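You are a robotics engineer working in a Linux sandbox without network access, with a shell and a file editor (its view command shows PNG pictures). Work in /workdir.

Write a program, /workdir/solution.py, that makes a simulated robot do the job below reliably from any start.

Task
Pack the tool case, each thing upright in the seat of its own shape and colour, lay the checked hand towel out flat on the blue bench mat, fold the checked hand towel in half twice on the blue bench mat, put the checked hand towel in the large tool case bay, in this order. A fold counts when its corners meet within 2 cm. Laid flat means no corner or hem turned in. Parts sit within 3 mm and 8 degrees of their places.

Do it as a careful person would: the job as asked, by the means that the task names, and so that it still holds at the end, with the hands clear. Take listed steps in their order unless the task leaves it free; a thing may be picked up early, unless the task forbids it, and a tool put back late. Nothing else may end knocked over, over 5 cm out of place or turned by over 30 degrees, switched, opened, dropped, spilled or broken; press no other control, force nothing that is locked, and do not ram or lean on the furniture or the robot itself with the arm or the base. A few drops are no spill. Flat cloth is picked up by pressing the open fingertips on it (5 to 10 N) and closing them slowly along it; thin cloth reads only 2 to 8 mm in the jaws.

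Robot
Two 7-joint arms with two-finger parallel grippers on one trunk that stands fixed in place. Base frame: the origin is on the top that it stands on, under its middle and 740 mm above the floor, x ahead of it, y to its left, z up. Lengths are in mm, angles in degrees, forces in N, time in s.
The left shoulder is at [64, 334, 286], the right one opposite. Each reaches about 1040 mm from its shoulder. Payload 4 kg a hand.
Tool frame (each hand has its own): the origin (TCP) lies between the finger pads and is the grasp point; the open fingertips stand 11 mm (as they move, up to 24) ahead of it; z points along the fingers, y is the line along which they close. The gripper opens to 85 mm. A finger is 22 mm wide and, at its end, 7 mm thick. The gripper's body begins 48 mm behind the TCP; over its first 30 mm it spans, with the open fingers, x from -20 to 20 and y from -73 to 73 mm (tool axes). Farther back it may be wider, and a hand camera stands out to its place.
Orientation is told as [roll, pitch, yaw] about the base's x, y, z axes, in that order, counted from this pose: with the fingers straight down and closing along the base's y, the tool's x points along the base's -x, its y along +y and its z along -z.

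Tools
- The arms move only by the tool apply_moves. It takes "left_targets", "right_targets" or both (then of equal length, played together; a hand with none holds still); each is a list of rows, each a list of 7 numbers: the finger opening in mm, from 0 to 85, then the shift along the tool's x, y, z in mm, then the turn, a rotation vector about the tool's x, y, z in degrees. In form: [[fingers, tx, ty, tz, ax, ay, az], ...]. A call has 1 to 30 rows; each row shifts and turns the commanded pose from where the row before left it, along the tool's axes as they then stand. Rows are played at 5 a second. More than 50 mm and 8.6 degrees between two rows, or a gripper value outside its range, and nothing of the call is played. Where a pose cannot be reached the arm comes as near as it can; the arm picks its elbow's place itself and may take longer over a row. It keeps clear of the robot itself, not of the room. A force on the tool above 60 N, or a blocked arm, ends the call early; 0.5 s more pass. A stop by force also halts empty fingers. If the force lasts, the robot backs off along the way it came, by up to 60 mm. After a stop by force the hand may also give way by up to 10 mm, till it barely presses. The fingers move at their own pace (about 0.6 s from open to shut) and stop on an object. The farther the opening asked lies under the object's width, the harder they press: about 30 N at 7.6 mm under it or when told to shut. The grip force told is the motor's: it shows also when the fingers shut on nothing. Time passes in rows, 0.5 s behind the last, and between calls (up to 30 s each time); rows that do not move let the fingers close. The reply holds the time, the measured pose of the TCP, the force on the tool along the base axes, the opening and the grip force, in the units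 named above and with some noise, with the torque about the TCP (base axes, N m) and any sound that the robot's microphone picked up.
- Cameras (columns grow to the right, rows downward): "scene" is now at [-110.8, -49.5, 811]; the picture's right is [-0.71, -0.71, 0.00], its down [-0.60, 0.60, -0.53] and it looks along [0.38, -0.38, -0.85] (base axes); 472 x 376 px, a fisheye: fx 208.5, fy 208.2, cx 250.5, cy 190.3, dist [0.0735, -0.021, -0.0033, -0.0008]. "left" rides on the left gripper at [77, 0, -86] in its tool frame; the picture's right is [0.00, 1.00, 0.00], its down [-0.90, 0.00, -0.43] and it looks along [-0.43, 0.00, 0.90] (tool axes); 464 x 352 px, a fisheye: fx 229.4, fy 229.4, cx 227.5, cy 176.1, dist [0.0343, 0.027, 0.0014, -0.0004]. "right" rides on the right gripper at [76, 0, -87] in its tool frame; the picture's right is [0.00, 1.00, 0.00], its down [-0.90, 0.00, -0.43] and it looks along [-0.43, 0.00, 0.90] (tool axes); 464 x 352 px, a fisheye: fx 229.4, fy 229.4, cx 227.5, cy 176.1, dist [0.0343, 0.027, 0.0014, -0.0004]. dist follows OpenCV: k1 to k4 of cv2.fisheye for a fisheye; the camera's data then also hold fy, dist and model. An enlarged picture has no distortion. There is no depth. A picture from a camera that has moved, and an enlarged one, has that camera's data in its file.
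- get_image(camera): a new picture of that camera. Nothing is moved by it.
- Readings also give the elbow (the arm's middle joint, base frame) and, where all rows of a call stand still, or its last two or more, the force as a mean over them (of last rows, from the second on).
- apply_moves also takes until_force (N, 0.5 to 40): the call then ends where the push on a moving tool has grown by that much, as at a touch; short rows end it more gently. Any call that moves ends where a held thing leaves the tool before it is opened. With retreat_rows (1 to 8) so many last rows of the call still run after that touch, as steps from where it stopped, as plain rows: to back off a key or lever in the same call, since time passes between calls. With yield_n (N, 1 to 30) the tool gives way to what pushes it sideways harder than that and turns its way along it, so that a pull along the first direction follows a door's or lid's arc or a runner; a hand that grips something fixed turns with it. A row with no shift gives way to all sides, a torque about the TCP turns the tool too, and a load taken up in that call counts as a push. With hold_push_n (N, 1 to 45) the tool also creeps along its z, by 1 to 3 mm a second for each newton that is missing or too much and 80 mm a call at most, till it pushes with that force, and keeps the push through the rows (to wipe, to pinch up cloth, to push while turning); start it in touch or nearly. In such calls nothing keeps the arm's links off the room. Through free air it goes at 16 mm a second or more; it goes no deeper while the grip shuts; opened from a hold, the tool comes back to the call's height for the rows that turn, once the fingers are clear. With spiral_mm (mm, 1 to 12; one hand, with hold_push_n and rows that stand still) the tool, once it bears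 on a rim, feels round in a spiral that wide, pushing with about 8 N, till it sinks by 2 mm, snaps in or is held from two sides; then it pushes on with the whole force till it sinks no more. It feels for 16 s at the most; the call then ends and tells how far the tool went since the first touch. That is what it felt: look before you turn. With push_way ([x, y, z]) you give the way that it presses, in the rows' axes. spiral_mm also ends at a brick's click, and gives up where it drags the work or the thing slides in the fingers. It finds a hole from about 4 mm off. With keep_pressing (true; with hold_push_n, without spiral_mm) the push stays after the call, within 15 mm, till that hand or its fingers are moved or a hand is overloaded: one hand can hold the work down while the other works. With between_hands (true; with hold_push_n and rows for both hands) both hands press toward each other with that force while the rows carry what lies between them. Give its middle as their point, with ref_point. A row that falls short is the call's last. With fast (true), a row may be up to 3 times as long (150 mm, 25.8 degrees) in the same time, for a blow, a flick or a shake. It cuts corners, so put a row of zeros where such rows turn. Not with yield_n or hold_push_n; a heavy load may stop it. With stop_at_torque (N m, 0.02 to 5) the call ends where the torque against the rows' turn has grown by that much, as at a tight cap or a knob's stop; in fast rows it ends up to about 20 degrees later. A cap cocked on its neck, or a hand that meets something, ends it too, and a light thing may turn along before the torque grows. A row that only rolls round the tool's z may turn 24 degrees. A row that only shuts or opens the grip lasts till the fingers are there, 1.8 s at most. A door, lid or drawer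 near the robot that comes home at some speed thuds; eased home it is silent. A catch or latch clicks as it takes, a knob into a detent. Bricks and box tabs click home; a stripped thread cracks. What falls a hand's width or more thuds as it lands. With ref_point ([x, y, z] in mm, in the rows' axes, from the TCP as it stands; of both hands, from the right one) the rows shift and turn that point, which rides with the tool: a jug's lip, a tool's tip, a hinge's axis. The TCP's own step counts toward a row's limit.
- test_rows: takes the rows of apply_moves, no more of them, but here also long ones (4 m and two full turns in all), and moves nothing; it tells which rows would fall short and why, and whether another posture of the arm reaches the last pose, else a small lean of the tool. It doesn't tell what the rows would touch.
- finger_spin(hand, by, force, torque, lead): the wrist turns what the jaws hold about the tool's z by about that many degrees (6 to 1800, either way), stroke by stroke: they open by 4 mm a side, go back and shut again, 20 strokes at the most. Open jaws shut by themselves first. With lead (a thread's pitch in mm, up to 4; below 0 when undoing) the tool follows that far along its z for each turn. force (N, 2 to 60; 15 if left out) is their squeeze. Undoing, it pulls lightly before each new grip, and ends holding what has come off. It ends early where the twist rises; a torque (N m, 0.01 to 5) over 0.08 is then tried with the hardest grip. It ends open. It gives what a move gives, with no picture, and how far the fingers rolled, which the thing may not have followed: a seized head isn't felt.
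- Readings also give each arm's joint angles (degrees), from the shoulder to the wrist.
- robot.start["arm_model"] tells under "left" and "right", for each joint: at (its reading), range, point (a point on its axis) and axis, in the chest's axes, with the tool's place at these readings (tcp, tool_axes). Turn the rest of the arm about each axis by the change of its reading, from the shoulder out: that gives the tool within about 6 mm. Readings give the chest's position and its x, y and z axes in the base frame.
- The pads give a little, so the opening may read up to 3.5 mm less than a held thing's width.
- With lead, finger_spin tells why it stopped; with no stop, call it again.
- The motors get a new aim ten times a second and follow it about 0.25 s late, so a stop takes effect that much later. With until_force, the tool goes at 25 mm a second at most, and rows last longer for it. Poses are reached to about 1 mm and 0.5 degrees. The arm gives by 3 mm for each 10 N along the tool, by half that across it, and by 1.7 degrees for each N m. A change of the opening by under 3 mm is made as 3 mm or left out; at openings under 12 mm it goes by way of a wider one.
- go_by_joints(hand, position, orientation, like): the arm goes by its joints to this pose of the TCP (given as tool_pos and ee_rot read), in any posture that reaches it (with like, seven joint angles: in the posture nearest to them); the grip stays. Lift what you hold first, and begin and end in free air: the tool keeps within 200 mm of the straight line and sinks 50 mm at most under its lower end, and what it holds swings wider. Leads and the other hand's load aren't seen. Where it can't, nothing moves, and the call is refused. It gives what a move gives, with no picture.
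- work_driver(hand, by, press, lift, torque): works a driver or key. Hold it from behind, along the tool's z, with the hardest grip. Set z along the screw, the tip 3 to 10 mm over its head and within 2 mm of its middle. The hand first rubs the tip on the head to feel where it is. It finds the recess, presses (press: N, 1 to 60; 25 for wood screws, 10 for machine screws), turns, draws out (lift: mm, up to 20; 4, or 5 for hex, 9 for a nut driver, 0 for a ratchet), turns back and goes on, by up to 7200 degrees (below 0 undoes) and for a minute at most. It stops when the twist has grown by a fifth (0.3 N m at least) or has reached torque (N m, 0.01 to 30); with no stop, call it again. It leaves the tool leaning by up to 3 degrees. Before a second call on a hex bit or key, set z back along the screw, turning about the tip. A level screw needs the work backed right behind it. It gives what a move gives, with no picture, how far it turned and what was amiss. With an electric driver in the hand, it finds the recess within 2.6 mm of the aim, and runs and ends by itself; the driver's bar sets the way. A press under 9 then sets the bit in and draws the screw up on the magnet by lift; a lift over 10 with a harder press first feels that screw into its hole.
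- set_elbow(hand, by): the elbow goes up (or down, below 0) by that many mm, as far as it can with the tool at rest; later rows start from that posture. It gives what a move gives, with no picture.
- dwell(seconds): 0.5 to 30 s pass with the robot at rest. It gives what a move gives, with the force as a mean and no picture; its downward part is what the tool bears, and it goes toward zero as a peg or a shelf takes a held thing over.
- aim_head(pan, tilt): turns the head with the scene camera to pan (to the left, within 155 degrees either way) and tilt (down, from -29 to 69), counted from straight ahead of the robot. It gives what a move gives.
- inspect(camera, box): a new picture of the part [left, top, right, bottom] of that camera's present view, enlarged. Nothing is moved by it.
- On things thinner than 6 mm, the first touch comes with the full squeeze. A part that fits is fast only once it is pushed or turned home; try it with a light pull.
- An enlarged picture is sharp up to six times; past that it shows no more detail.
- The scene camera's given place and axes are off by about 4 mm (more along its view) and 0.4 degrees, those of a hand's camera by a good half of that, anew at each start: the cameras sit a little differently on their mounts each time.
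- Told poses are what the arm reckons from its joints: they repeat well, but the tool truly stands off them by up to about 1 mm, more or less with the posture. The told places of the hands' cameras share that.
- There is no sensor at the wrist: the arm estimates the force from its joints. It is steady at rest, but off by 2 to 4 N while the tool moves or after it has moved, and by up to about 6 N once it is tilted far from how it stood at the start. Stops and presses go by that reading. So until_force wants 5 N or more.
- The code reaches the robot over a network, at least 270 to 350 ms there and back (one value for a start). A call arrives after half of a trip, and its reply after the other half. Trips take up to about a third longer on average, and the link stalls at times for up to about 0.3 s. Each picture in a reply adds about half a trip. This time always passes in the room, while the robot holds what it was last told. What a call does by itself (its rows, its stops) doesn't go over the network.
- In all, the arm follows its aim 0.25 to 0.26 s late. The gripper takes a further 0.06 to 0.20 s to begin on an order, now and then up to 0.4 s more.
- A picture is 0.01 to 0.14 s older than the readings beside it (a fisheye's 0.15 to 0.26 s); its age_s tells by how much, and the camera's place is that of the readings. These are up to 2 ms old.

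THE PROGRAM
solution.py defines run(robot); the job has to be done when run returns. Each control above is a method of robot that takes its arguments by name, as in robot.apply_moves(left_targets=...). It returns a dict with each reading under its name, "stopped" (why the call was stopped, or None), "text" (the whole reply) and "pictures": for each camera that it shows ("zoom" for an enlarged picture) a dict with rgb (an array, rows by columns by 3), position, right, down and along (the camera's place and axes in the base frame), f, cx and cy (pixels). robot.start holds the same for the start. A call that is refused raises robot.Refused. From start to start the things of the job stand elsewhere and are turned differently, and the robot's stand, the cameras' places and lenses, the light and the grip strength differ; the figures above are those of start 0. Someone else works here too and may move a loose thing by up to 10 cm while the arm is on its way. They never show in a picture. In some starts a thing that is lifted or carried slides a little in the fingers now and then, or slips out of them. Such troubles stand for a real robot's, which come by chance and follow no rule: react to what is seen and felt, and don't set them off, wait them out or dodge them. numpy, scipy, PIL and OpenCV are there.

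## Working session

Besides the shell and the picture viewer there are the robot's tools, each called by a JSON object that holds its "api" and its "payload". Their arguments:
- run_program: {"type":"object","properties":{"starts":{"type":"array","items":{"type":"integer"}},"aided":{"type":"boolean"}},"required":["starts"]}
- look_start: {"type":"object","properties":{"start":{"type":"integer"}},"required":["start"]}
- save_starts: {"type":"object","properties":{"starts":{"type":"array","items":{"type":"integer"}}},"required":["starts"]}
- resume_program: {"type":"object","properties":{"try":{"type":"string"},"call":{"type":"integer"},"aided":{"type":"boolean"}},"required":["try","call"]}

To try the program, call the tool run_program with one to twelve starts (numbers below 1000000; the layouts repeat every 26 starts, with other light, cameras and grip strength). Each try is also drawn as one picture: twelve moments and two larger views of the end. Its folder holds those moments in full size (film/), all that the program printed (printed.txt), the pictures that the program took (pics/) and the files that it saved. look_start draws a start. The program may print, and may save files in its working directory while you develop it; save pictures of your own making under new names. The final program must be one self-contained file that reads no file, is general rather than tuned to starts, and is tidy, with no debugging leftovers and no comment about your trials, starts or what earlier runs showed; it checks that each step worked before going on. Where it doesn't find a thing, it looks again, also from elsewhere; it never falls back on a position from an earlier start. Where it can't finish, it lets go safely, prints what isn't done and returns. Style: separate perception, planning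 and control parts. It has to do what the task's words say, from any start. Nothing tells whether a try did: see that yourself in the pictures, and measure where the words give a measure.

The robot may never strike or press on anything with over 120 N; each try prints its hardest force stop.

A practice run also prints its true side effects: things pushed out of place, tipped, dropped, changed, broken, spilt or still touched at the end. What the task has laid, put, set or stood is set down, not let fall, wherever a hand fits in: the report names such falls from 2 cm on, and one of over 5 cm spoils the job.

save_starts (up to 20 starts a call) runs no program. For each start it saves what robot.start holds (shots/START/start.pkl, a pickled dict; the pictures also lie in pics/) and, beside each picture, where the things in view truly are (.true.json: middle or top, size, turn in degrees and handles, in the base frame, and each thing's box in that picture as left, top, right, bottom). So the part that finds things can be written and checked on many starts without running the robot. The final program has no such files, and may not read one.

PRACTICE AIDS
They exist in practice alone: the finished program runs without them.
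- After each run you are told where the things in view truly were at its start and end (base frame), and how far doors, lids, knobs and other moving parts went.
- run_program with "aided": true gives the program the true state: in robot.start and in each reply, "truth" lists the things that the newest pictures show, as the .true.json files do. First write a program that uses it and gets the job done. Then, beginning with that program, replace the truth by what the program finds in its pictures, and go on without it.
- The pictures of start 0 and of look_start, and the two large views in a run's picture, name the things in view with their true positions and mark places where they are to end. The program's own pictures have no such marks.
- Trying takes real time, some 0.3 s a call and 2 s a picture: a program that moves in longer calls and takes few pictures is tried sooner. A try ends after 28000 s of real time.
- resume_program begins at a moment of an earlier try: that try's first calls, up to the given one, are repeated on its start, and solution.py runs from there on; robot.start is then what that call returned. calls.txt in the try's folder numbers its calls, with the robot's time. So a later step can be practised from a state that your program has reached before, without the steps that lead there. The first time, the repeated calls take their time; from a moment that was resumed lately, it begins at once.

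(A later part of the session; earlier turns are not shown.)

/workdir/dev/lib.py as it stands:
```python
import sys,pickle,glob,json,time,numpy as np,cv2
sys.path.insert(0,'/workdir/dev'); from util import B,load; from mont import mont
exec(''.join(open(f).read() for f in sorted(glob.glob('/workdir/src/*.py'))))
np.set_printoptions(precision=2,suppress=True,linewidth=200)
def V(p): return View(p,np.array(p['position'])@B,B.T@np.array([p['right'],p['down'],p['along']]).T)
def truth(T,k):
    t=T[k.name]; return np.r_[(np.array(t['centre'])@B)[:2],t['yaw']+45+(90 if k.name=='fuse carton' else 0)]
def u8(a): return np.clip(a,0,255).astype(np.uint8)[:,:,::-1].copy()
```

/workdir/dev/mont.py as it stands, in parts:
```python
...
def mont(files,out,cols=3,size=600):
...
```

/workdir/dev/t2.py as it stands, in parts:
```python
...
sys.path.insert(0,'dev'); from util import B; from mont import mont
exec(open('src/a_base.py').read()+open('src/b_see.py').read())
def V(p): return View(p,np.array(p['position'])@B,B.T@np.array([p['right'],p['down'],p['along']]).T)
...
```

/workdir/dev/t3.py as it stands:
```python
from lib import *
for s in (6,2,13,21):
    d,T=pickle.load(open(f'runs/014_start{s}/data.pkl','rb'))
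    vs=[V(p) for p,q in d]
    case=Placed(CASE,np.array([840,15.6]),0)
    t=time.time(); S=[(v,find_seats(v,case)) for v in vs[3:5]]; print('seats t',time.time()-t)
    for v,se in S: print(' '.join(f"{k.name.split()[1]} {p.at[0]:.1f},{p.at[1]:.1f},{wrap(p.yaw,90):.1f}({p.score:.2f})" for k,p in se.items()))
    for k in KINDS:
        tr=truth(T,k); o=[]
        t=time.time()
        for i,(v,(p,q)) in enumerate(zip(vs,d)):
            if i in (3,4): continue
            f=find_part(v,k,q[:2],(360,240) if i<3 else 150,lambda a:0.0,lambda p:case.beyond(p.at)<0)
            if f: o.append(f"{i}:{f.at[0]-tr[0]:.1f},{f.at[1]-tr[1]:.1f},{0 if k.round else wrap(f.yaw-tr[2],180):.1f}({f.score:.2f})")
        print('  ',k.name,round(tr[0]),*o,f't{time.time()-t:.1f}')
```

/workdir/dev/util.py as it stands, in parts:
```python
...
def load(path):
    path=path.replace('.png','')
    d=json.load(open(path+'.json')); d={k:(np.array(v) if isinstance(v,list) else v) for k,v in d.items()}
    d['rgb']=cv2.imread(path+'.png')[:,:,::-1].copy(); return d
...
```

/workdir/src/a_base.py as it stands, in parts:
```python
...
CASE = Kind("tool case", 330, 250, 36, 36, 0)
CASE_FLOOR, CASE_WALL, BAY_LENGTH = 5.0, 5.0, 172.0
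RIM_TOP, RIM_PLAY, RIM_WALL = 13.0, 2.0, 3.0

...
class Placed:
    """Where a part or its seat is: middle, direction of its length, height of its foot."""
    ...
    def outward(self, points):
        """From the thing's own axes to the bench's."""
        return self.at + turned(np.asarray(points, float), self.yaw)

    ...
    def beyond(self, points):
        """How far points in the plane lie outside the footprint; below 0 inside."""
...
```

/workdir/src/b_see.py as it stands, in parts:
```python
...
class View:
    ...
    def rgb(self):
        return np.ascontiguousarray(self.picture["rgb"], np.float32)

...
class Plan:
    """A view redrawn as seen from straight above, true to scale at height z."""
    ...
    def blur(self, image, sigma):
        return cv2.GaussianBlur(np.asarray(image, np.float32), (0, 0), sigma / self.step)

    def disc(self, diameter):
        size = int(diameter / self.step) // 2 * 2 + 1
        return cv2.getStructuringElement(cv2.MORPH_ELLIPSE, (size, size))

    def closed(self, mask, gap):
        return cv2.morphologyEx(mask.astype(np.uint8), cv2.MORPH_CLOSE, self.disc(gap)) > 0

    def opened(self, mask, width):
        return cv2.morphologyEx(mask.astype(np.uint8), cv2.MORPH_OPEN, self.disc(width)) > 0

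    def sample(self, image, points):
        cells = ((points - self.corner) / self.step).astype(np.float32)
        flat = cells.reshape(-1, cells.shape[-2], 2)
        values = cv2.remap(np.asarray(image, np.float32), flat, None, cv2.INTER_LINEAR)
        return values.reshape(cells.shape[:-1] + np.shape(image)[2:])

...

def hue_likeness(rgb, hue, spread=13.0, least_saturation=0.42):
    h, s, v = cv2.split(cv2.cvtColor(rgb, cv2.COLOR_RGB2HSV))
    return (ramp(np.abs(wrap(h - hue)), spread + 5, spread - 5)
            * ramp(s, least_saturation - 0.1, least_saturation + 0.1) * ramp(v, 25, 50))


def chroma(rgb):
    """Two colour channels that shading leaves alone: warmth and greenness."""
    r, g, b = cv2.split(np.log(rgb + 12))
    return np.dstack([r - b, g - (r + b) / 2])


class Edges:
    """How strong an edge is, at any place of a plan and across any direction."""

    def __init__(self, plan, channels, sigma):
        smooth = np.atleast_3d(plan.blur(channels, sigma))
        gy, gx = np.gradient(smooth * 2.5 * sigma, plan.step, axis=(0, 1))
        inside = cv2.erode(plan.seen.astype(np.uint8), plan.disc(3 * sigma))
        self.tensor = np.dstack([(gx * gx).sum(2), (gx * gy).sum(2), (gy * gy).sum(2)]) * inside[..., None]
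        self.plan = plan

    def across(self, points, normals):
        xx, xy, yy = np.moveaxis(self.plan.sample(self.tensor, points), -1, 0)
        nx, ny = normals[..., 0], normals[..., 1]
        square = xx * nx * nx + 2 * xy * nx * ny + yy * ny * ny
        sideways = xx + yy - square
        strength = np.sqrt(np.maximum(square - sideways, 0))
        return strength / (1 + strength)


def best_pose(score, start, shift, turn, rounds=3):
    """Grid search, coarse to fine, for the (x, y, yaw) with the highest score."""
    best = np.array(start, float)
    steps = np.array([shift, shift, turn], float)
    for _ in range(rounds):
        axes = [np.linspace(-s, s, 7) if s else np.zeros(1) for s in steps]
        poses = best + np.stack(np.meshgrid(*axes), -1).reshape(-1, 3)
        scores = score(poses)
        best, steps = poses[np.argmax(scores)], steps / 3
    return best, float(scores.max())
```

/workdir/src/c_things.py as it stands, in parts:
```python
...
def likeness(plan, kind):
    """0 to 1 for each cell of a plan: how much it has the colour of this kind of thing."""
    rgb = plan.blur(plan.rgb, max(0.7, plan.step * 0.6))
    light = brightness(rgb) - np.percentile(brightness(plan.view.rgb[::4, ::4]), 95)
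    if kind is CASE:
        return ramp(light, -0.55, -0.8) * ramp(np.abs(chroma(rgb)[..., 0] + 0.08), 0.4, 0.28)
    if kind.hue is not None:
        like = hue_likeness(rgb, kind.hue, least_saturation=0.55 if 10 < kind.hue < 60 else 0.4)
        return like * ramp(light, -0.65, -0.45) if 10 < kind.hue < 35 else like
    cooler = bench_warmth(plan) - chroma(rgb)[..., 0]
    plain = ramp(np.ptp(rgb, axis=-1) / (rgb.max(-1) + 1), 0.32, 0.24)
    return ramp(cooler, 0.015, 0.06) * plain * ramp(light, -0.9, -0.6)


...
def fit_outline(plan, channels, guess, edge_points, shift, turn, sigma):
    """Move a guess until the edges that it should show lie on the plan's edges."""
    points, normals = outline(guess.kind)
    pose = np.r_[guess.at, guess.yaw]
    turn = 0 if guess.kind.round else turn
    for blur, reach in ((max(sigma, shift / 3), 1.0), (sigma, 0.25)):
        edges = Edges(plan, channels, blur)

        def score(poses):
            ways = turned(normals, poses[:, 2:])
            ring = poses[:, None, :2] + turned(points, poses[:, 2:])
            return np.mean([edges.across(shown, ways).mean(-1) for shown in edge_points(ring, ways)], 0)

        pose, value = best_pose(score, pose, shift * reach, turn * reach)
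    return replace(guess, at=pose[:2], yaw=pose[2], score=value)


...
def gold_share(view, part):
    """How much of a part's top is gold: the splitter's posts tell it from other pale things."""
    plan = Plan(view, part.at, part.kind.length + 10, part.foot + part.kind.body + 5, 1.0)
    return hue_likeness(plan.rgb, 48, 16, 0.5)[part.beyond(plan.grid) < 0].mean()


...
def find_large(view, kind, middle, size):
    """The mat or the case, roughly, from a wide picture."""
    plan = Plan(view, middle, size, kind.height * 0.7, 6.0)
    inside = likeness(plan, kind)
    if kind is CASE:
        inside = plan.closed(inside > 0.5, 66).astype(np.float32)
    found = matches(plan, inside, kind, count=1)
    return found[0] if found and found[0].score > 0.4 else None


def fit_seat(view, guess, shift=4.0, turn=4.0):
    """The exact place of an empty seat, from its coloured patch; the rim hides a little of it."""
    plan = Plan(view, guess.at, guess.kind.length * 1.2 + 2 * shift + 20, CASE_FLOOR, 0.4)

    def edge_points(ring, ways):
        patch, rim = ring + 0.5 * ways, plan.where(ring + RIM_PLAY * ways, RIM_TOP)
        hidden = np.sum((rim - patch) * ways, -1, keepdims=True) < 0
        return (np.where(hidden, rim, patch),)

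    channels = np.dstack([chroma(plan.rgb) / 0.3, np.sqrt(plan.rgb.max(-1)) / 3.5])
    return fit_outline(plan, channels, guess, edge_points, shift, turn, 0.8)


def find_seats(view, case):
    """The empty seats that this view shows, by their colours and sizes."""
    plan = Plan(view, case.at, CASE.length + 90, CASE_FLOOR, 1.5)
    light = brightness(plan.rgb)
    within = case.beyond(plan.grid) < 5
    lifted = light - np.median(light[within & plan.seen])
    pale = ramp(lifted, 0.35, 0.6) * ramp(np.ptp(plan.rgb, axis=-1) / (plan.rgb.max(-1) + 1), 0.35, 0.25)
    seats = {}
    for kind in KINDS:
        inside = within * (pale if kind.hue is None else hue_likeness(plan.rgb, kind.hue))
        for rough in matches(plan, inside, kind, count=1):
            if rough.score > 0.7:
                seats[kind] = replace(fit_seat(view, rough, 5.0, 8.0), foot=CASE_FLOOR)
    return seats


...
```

View /workdir/view/a.png

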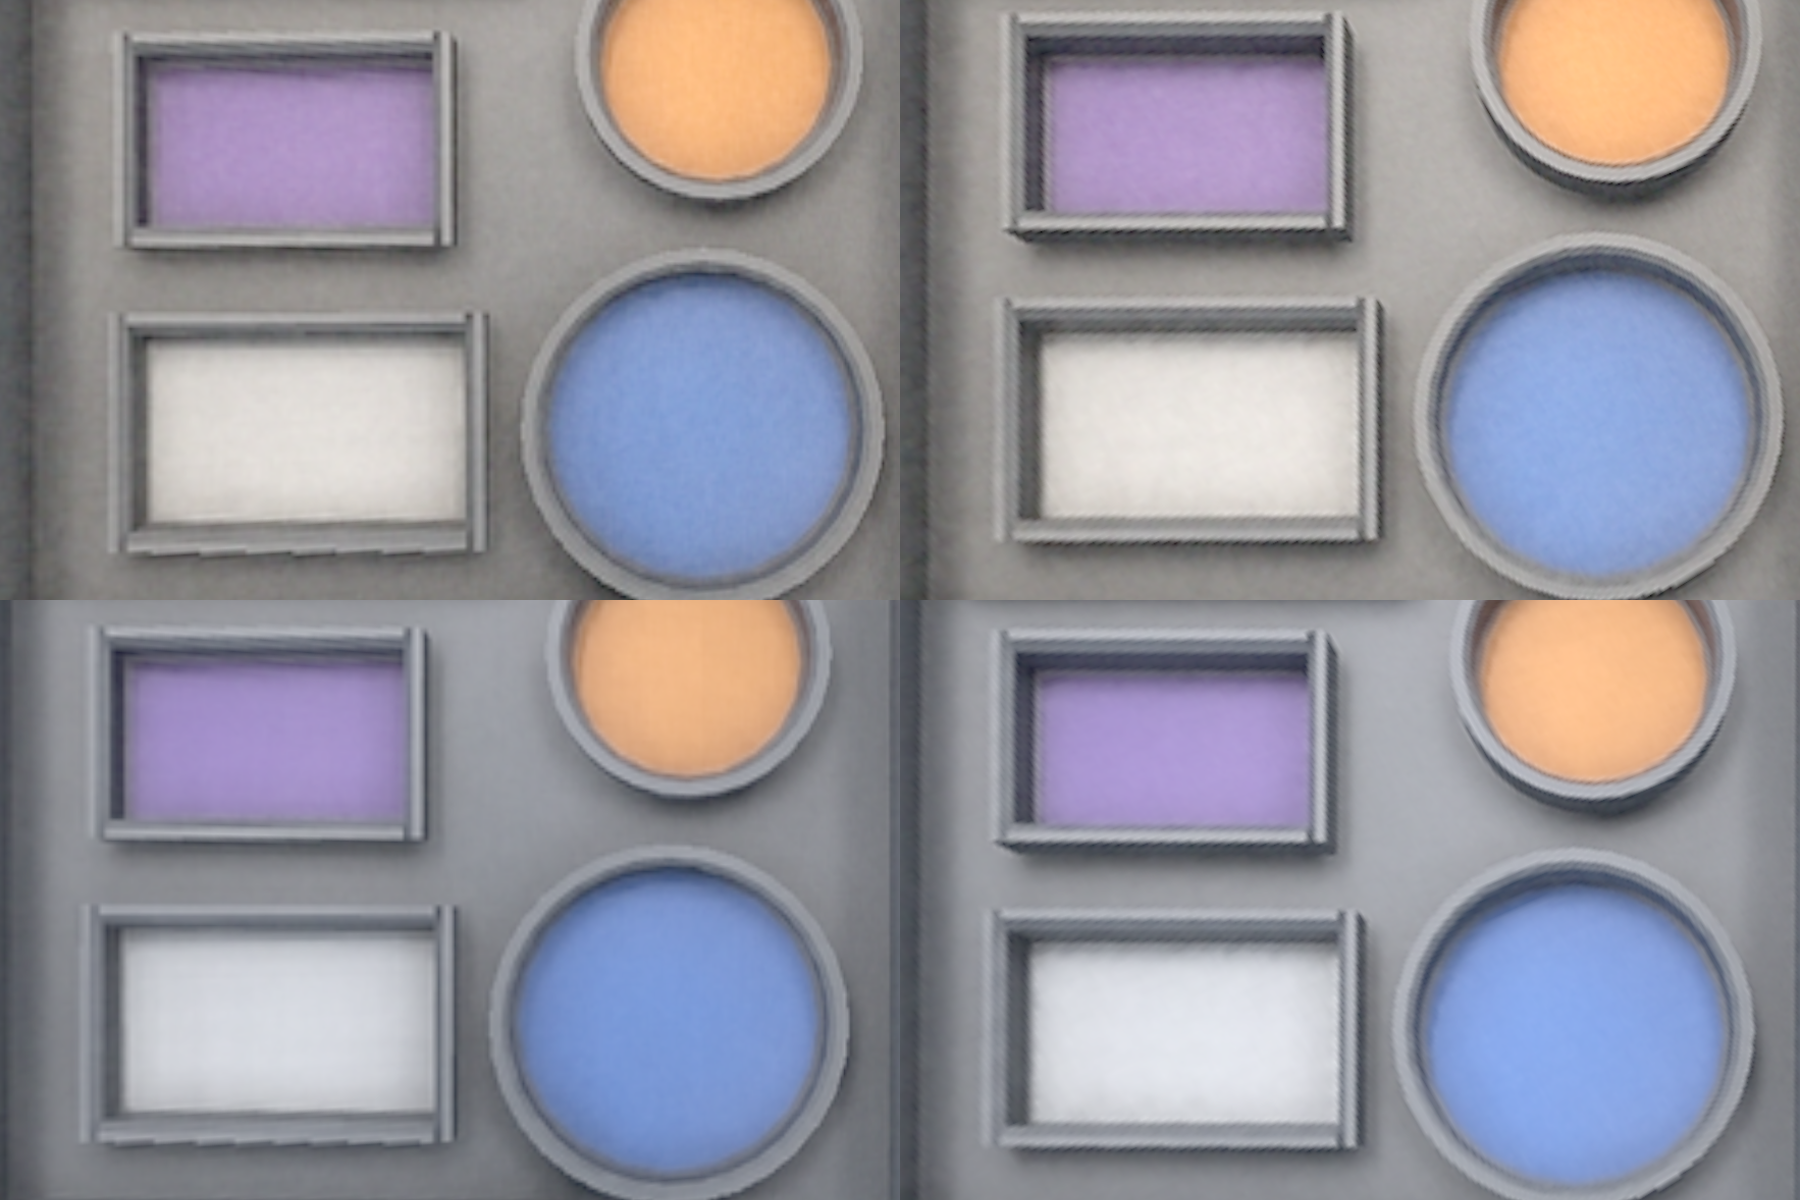

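```bash
cd /workdir; python3 - <<'E'
s=open('src/b_see.py').read()
a=s.index('class Edges:'); b=s.index('def best_pose')
s=s[:a]+'''class Edges:
    """How strong an edge is, at any place of a plan and across any direction.

    With a single channel, only edges count at which it falls outward.
    """

    def __init__(self, plan, channels, sigma):
        smooth = plan.blur(channels, sigma) * (2.5 * sigma / plan.step / 2)
        gx, gy = (cv2.Sobel(smooth, cv2.CV_32F, dx, 1 - dx, ksize=1) for dx in (1, 0))
        self.plan, self.signed = plan, smooth.ndim == 2
        layers = (gx, gy) if self.signed else ((gx * gx).sum(2), (gx * gy).sum(2), (gy * gy).sum(2))
        self.layers = np.dstack(layers) * cv2.erode(plan.seen.astype(np.uint8), plan.disc(3 * sigma))[..., None]

    def across(self, points, normals):
        values = self.plan.sample(self.layers, points)
        nx, ny = normals[..., 0], normals[..., 1]
        if self.signed:
            strength = np.maximum(-values[..., 0] * nx - values[..., 1] * ny, 0)
        else:
            excess = (values[..., 0] - values[..., 2]) * (nx * nx - ny * ny) + 4 * values[..., 1] * nx * ny
            strength = np.sqrt(np.maximum(excess, 0))
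        return strength / (1 + strength)


'''+s[b:]
s=s.replace("def hue_likeness(rgb, hue, spread=13.0, least_saturation=0.42):\n    h, s, v","def hue_likeness(rgb, hue, spread=13.0):\n    least_saturation = 0.54 if 10 < hue < 60 else 0.32   # bench and floor are warm, too\n    h, s, v")
s=s.replace("axes = [np.linspace(-s, s, 7) if s else np.zeros(1) for s in steps]","axes = [np.linspace(-s, s, 5) if s else np.zeros(1) for s in steps]")
s=s.replace("steps / 3","steps / 2.5").replace("rounds=3","rounds=4")
s=s.replace('''    def opened(self''','''    def bridged(self, image, gap):
        """A grey image with its dips filled in, where they are narrower than the gap."""
        return cv2.morphologyEx(image.astype(np.float32), cv2.MORPH_CLOSE, self.disc(gap))

    def opened(self''')
open('src/b_see.py','w').write(s)
s=open('src/c_things.py').read()
s=s.replace("like = hue_likeness(rgb, kind.hue, least_saturation=0.55 if 10 < kind.hue < 60 else 0.4)","like = hue_likeness(rgb, kind.hue, 16 if 100 < kind.hue < 200 or kind.hue > 240 else 13)")
s=s.replace("hue_likeness(plan.rgb, 48, 16, 0.5)","hue_likeness(plan.rgb, 48, 16)")
s=s.replace('''        inside = np.maximum(inside, hue_likeness(plan.rgb, 48, 16))
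''','''        inside = np.maximum(inside, hue_likeness(plan.rgb, 48, 16))
    elif kind.hue is not None:
        inside = plan.bridged(inside, 0.75 * kind.width)
''')
s=s.replace('''        inside = plan.closed(inside > 0.5, 66).astype(np.float32)''','''        inside = plan.bridged(inside, 66)''')
s=s.replace('''    channels = np.dstack([chroma(plan.rgb) / 0.3, np.sqrt(plan.rgb.max(-1)) / 3.5])
    return fit_outline(plan, channels, guess, edge_points, shift, turn, 0.8)''','''    beyond = guess.beyond(plan.grid)
    patch, floor = np.median(plan.rgb[beyond < -4], 0), np.median(plan.rgb[beyond > 4], 0)
    contrast = patch - floor
    if guess.kind.hue is not None:
        contrast = contrast - 0.7 * floor * (contrast @ floor) / (floor @ floor)
    own_colour = plan.rgb @ contrast / max((patch - floor) @ contrast, 500.0)
    return fit_outline(plan, 2 * own_colour, guess, edge_points, shift, turn, 0.8)''')
s=s.replace("hue_likeness(plan.rgb, kind.hue))","hue_likeness(plan.rgb, kind.hue, 16))")
s=s.replace("(max(sigma, shift / 3), 1.0), (sigma, 0.25)","(max(sigma, shift / 3), 1.0), (sigma, 0.25)")
s=s.replace("plan = Plan(view, case.at, CASE.length + 90, CASE_FLOOR, 1.5)","plan = Plan(view, case.at, CASE.length + 90, CASE_FLOOR, 2.0)")
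open('src/c_things.py','w').write(s)
s=open('src/a_base.py').read()
s=s.replace("hue=266","hue=262").replace("hue=225","hue=224").replace("hue=47","hue=46").replace("RIM_TOP, RIM_PLAY, RIM_WALL = 13.0, 2.0, 3.0","RIM_TOP, RIM_PLAY, RIM_WALL = 13.0, 1.5, 3.0")
open('src/a_base.py','w').write(s)
E
sed -i 's/^np.set_print/cv2.setNumThreads(1)\nnp.set_print/' dev/lib.py; python3 dev/t3.py
```

```text
seats t 1.2153449058532715
battery 898.4,-12.9,-0.1(0.51) roll 966.8,31.4,0.0(0.40) tin 969.4,-29.2,0.0(0.46) carton 975.1,98.3,-0.1(0.45) splitter 901.0,31.9,-0.5(0.47) reel 969.1,-77.7,0.0(0.45) finder 906.4,92.2,-0.3(0.46) adaptor 900.6,-68.2,-0.4(0.48)
battery 897.8,-14.5,0.1(0.54) roll 966.3,30.6,0.0(0.44) tin 969.1,-30.2,0.0(0.49) carton 974.8,98.3,-0.2(0.46) splitter 900.2,34.3,-0.1(0.53) finder 905.5,92.0,-0.2(0.47)
   meter battery 858 1:1.8,0.9,-0.5(0.63) 2:0.9,1.8,-0.2(0.51) 9:0.9,1.0,-0.5(0.71) t1.0
   tape roll 602 0:0.9,0.7,0.0(0.67) 8:0.0,1.0,0.0(0.85) t0.3
   flux tin 611 0:2.3,1.0,0.0(0.84) 1:0.9,2.4,0.0(0.76) 5:1.8,0.7,0.0(0.85) t0.2
   fuse carton 779 1:1.4,1.4,-0.6(0.70) 7:1.3,0.3,-0.4(0.74) t0.9
   aerial splitter 702 1:-0.4,1.2,0.3(0.73) 6:-0.2,0.7,0.0(0.71) t1.4
   solder reel 531 0:0.8,0.9,0.0(0.77) t0.1
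   signal finder 419 t0.6
   power adaptor 977 1:-199.5,-44.4,-15.2(0.43) 2:2.1,0.5,-0.8(0.83) 10:1.6,0.3,-0.8(0.80) t1.3
seats t 1.0665085315704346
battery 898.9,-15.4,0.3(0.45) roll 966.7,29.3,0.0(0.38) tin 969.9,-31.3,0.0(0.48) carton 974.4,96.1,0.4(0.42) splitter 900.9,29.3,-0.1(0.45) reel 970.1,-79.5,0.0(0.44) finder 905.9,89.6,-0.0(0.42) adaptor 901.3,-70.8,0.0(0.47)
battery 898.3,-16.9,0.3(0.49) roll 966.3,28.4,0.0(0.41) tin 969.5,-32.1,0.0(0.52) carton 974.3,95.7,0.0(0.44) splitter 900.3,28.3,0.0(0.47) finder 905.5,89.3,0.0(0.45)
   meter battery 921 2:1.6,-2.1,0.0(0.51) 9:1.9,-2.6,0.1(0.68) t0.8
   tape roll 822 1:2.0,-2.3,0.0(0.75) 2:0.5,-2.5,0.0(0.67) 8:1.6,-2.8,0.0(0.82) t0.4
   flux tin 412 t0.1
   fuse carton 774 1:0.7,-2.0,0.3(0.69) 7:1.5,-2.8,-0.2(0.74) t0.9
   aerial splitter 682 5:-98.3,-1.0,-31.4(0.56) 6:0.9,-2.5,0.5(0.70) t1.6
   solder reel 493 0:1.9,-2.8,0.0(0.76) t0.1
   signal finder 581 0:2.1,-3.0,0.0(0.46) 5:2.4,-3.3,0.1(0.71) t0.8
   power adaptor 989 0:-331.1,-45.4,-0.4(0.45) 1:-314.2,-46.0,2.2(0.46) 2:2.1,-2.0,0.5(0.77) 10:2.3,-2.4,0.6(0.80) t1.4
seats t 1.0513479709625244
battery 897.6,-13.7,0.0(0.48) roll 965.6,31.0,0.0(0.40) tin 968.7,-29.7,0.0(0.46) carton 973.5,98.0,0.0(0.45) splitter 899.7,31.1,0.1(0.45) reel 968.6,-78.1,0.0(0.45) finder 904.7,91.6,0.0(0.44) adaptor 899.9,-69.3,-0.0(0.47)
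battery 898.4,-14.7,0.3(0.52) roll 966.5,30.5,0.0(0.41) tin 969.5,-30.2,0.0(0.48) carton 974.5,97.8,0.0(0.43) splitter 900.7,33.9,0.0(0.49) reel 968.2,-77.0,0.0(0.40) finder 905.7,91.2,0.2(0.44)
   meter battery 933 2:0.2,-0.1,-0.6(0.63) 10:0.1,-0.2,-0.4(0.69) t0.8
   tape roll 838 1:0.6,-0.6,0.0(0.80) 2:-1.1,-0.9,0.0(0.73) 9:-0.9,-0.3,0.0(0.85) t0.3
   flux tin 834 1:0.8,0.1,0.0(0.84) 2:-0.2,-0.5,0.0(0.77) 6:0.9,-0.6,0.0(0.85) t0.2
   fuse carton 757 1:0.1,-0.4,-0.2(0.52) 8:0.3,-0.9,-0.0(0.75) t0.8
   aerial splitter 707 0:-5.5,1.9,0.2(0.49) 1:-0.6,1.0,0.3(0.73) 7:0.0,0.1,-0.2(0.74) t1.6
   solder reel 433 0:-0.4,0.5,0.0(0.72) t0.1
   signal finder 584 0:0.4,-0.4,-0.3(0.76) 5:0.3,-0.8,-0.3(0.74) t0.9
   power adaptor 998 2:0.2,-0.6,-0.1(0.86) 5:-405.6,-11.3,-24.0(0.48) 11:0.0,-0.8,-0.0(0.80) t1.4
seats t 1.017350435256958
battery 896.9,-14.1,0.1(0.49) roll 961.3,30.6,0.0(0.35) tin 964.5,-29.6,0.0(0.43) carton 969.2,96.8,0.4(0.43) splitter 896.2,30.3,0.0(0.42) reel 964.6,-77.6,0.0(0.42) finder 901.2,90.2,0.2(0.42) adaptor 896.5,-66.6,-0.0(0.46)
battery 898.0,-12.3,0.1(0.53) roll 962.4,32.4,0.0(0.35) tin 965.6,-27.2,0.0(0.42) carton 970.2,98.7,0.4(0.39) splitter 897.5,35.4,0.2(0.50) reel 965.8,-74.7,0.0(0.43) finder 902.4,92.0,0.3(0.39)
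   meter battery 950 2:-3.8,-0.9,1.0(0.71) 8:-3.2,-1.1,0.3(0.73) t0.7
   tape roll 865 1:-3.2,-0.6,0.0(0.84) 2:-3.2,-1.6,0.0(0.74) 7:-3.8,-2.0,0.0(0.83) t0.3
   flux tin 613 0:-3.3,-0.6,0.0(0.81) 1:-2.3,-1.1,0.0(0.72) 5:-2.9,-1.3,0.0(0.80) t0.2
   fuse carton 716 1:-3.0,-0.9,0.1(0.70) 6:-3.4,-1.4,-0.0(0.74) t0.7
   aerial splitter 537 0:-3.4,-0.1,0.4(0.70) t1.2
   solder reel 519 0:-2.8,-0.3,0.0(0.77) t0.1
   signal finder 423 t0.5
   power adaptor 990 2:-3.8,-0.6,0.2(0.78) 9:-3.0,-0.8,0.3(0.74) t0.9
```

```bash
cd /workdir; cat > dev/t5.py <<'E'
from lib import *
d,T=pickle.load(open(f'runs/014_start6/data.pkl','rb'))
v=V(d[4][0]); k=KINDS[4]
pl=Plan(v,(900,31),(80,70),5,.5)
print(np.round(pl.rgb[:,60:100,1].mean(1)).astype(int)[10:130])
for y in (29,30,31,32,33,34):
    f=fit_seat(v,Placed(k,np.array([900.,y]),0),1,1); print(y,f.at,f.score)
d,T=pickle.load(open(f'runs/014_start2/data.pkl','rb'))
ims=[]
for i,k in ((0,KINDS[6]),(1,KINDS[4])):
    v=V(d[i][0]); tr=truth(T,k); pl=Plan(v,tr[:2],150,k.body,1.5)
    ims+=[u8(pl.rgb),u8(np.dstack([likeness(pl,k)]*3)*255),u8(np.dstack([hue_likeness(pl.rgb,48,16)]*3)*255)]
    print(cv2.cvtColor(pl.rgb,cv2.COLOR_RGB2HSV)[50,30:70:3])
mont(ims,'view/a.png',6,250)
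E
python3 dev/t5.py
```

```text
[ 25  31  37  44  51  59  66  71  76  80  84  86  88  89  90  90  89 102 115 119  94  56  50  56  48  37  37  33  29  50  72  78  93 110 123 136 148 156 162 166 169 172 175 177 177 178 179 179 180
 181 182 182 182 183 183 184 184 185 186 186 186 187 186 185 184 184 184 184 184 186 186 186 185 184 184 182 181 180 179 178 176 174 171 168 165 162 159 155 156 153 121  82  73  75  82  96 107 100
  54  19  23  31  35  40  45  50  55  59  63  66  69  70  71  72  72  72  71  71  71  69]
29 [900.16  30.91] 0.5196087024613313
30 [900.17  30.93] 0.5180585475783201
31 [900.17  30.9 ] 0.5178107562711385
32 [900.17  30.93] 0.5168651672439881
33 [900.18  34.15] 0.5231212558603386
34 [900.17  34.3 ] 0.524620040033596
[[ 44.02   0.19 255.  ]
 [ 58.81   0.5  255.  ]
 [ 59.14   0.49 255.  ]
 [ 56.82   0.5  255.  ]
 [ 54.14   0.53 254.95]
 [ 52.66   0.52 250.42]
 [ 58.34   0.13 255.  ]
 [ 60.     0.   255.  ]
 [149.54   0.   252.51]
 [  0.     0.   255.  ]
 [ 60.     0.07 255.  ]
 [ 54.63   0.54 254.83]
 [ 56.24   0.51 254.72]
 [ 44.74   0.74 235.38]]
[[ 36.67   0.19 254.59]
 [ 11.07   0.03 247.12]
 [ 49.66   0.04 254.93]
 [ 56.28   0.05 255.  ]
 [ 40.12   0.01 254.78]
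 [ 44.25   0.22 243.95]
 [ 47.88   0.47 239.48]
 [ 25.08   0.22 118.43]
 [  0.     0.   255.  ]
 [ 60.     0.   254.98]
 [ 84.38   0.   255.  ]
 [301.04   0.01 251.31]
 [  2.76   0.04 160.71]
 [ 29.89   0.19 147.75]]
```

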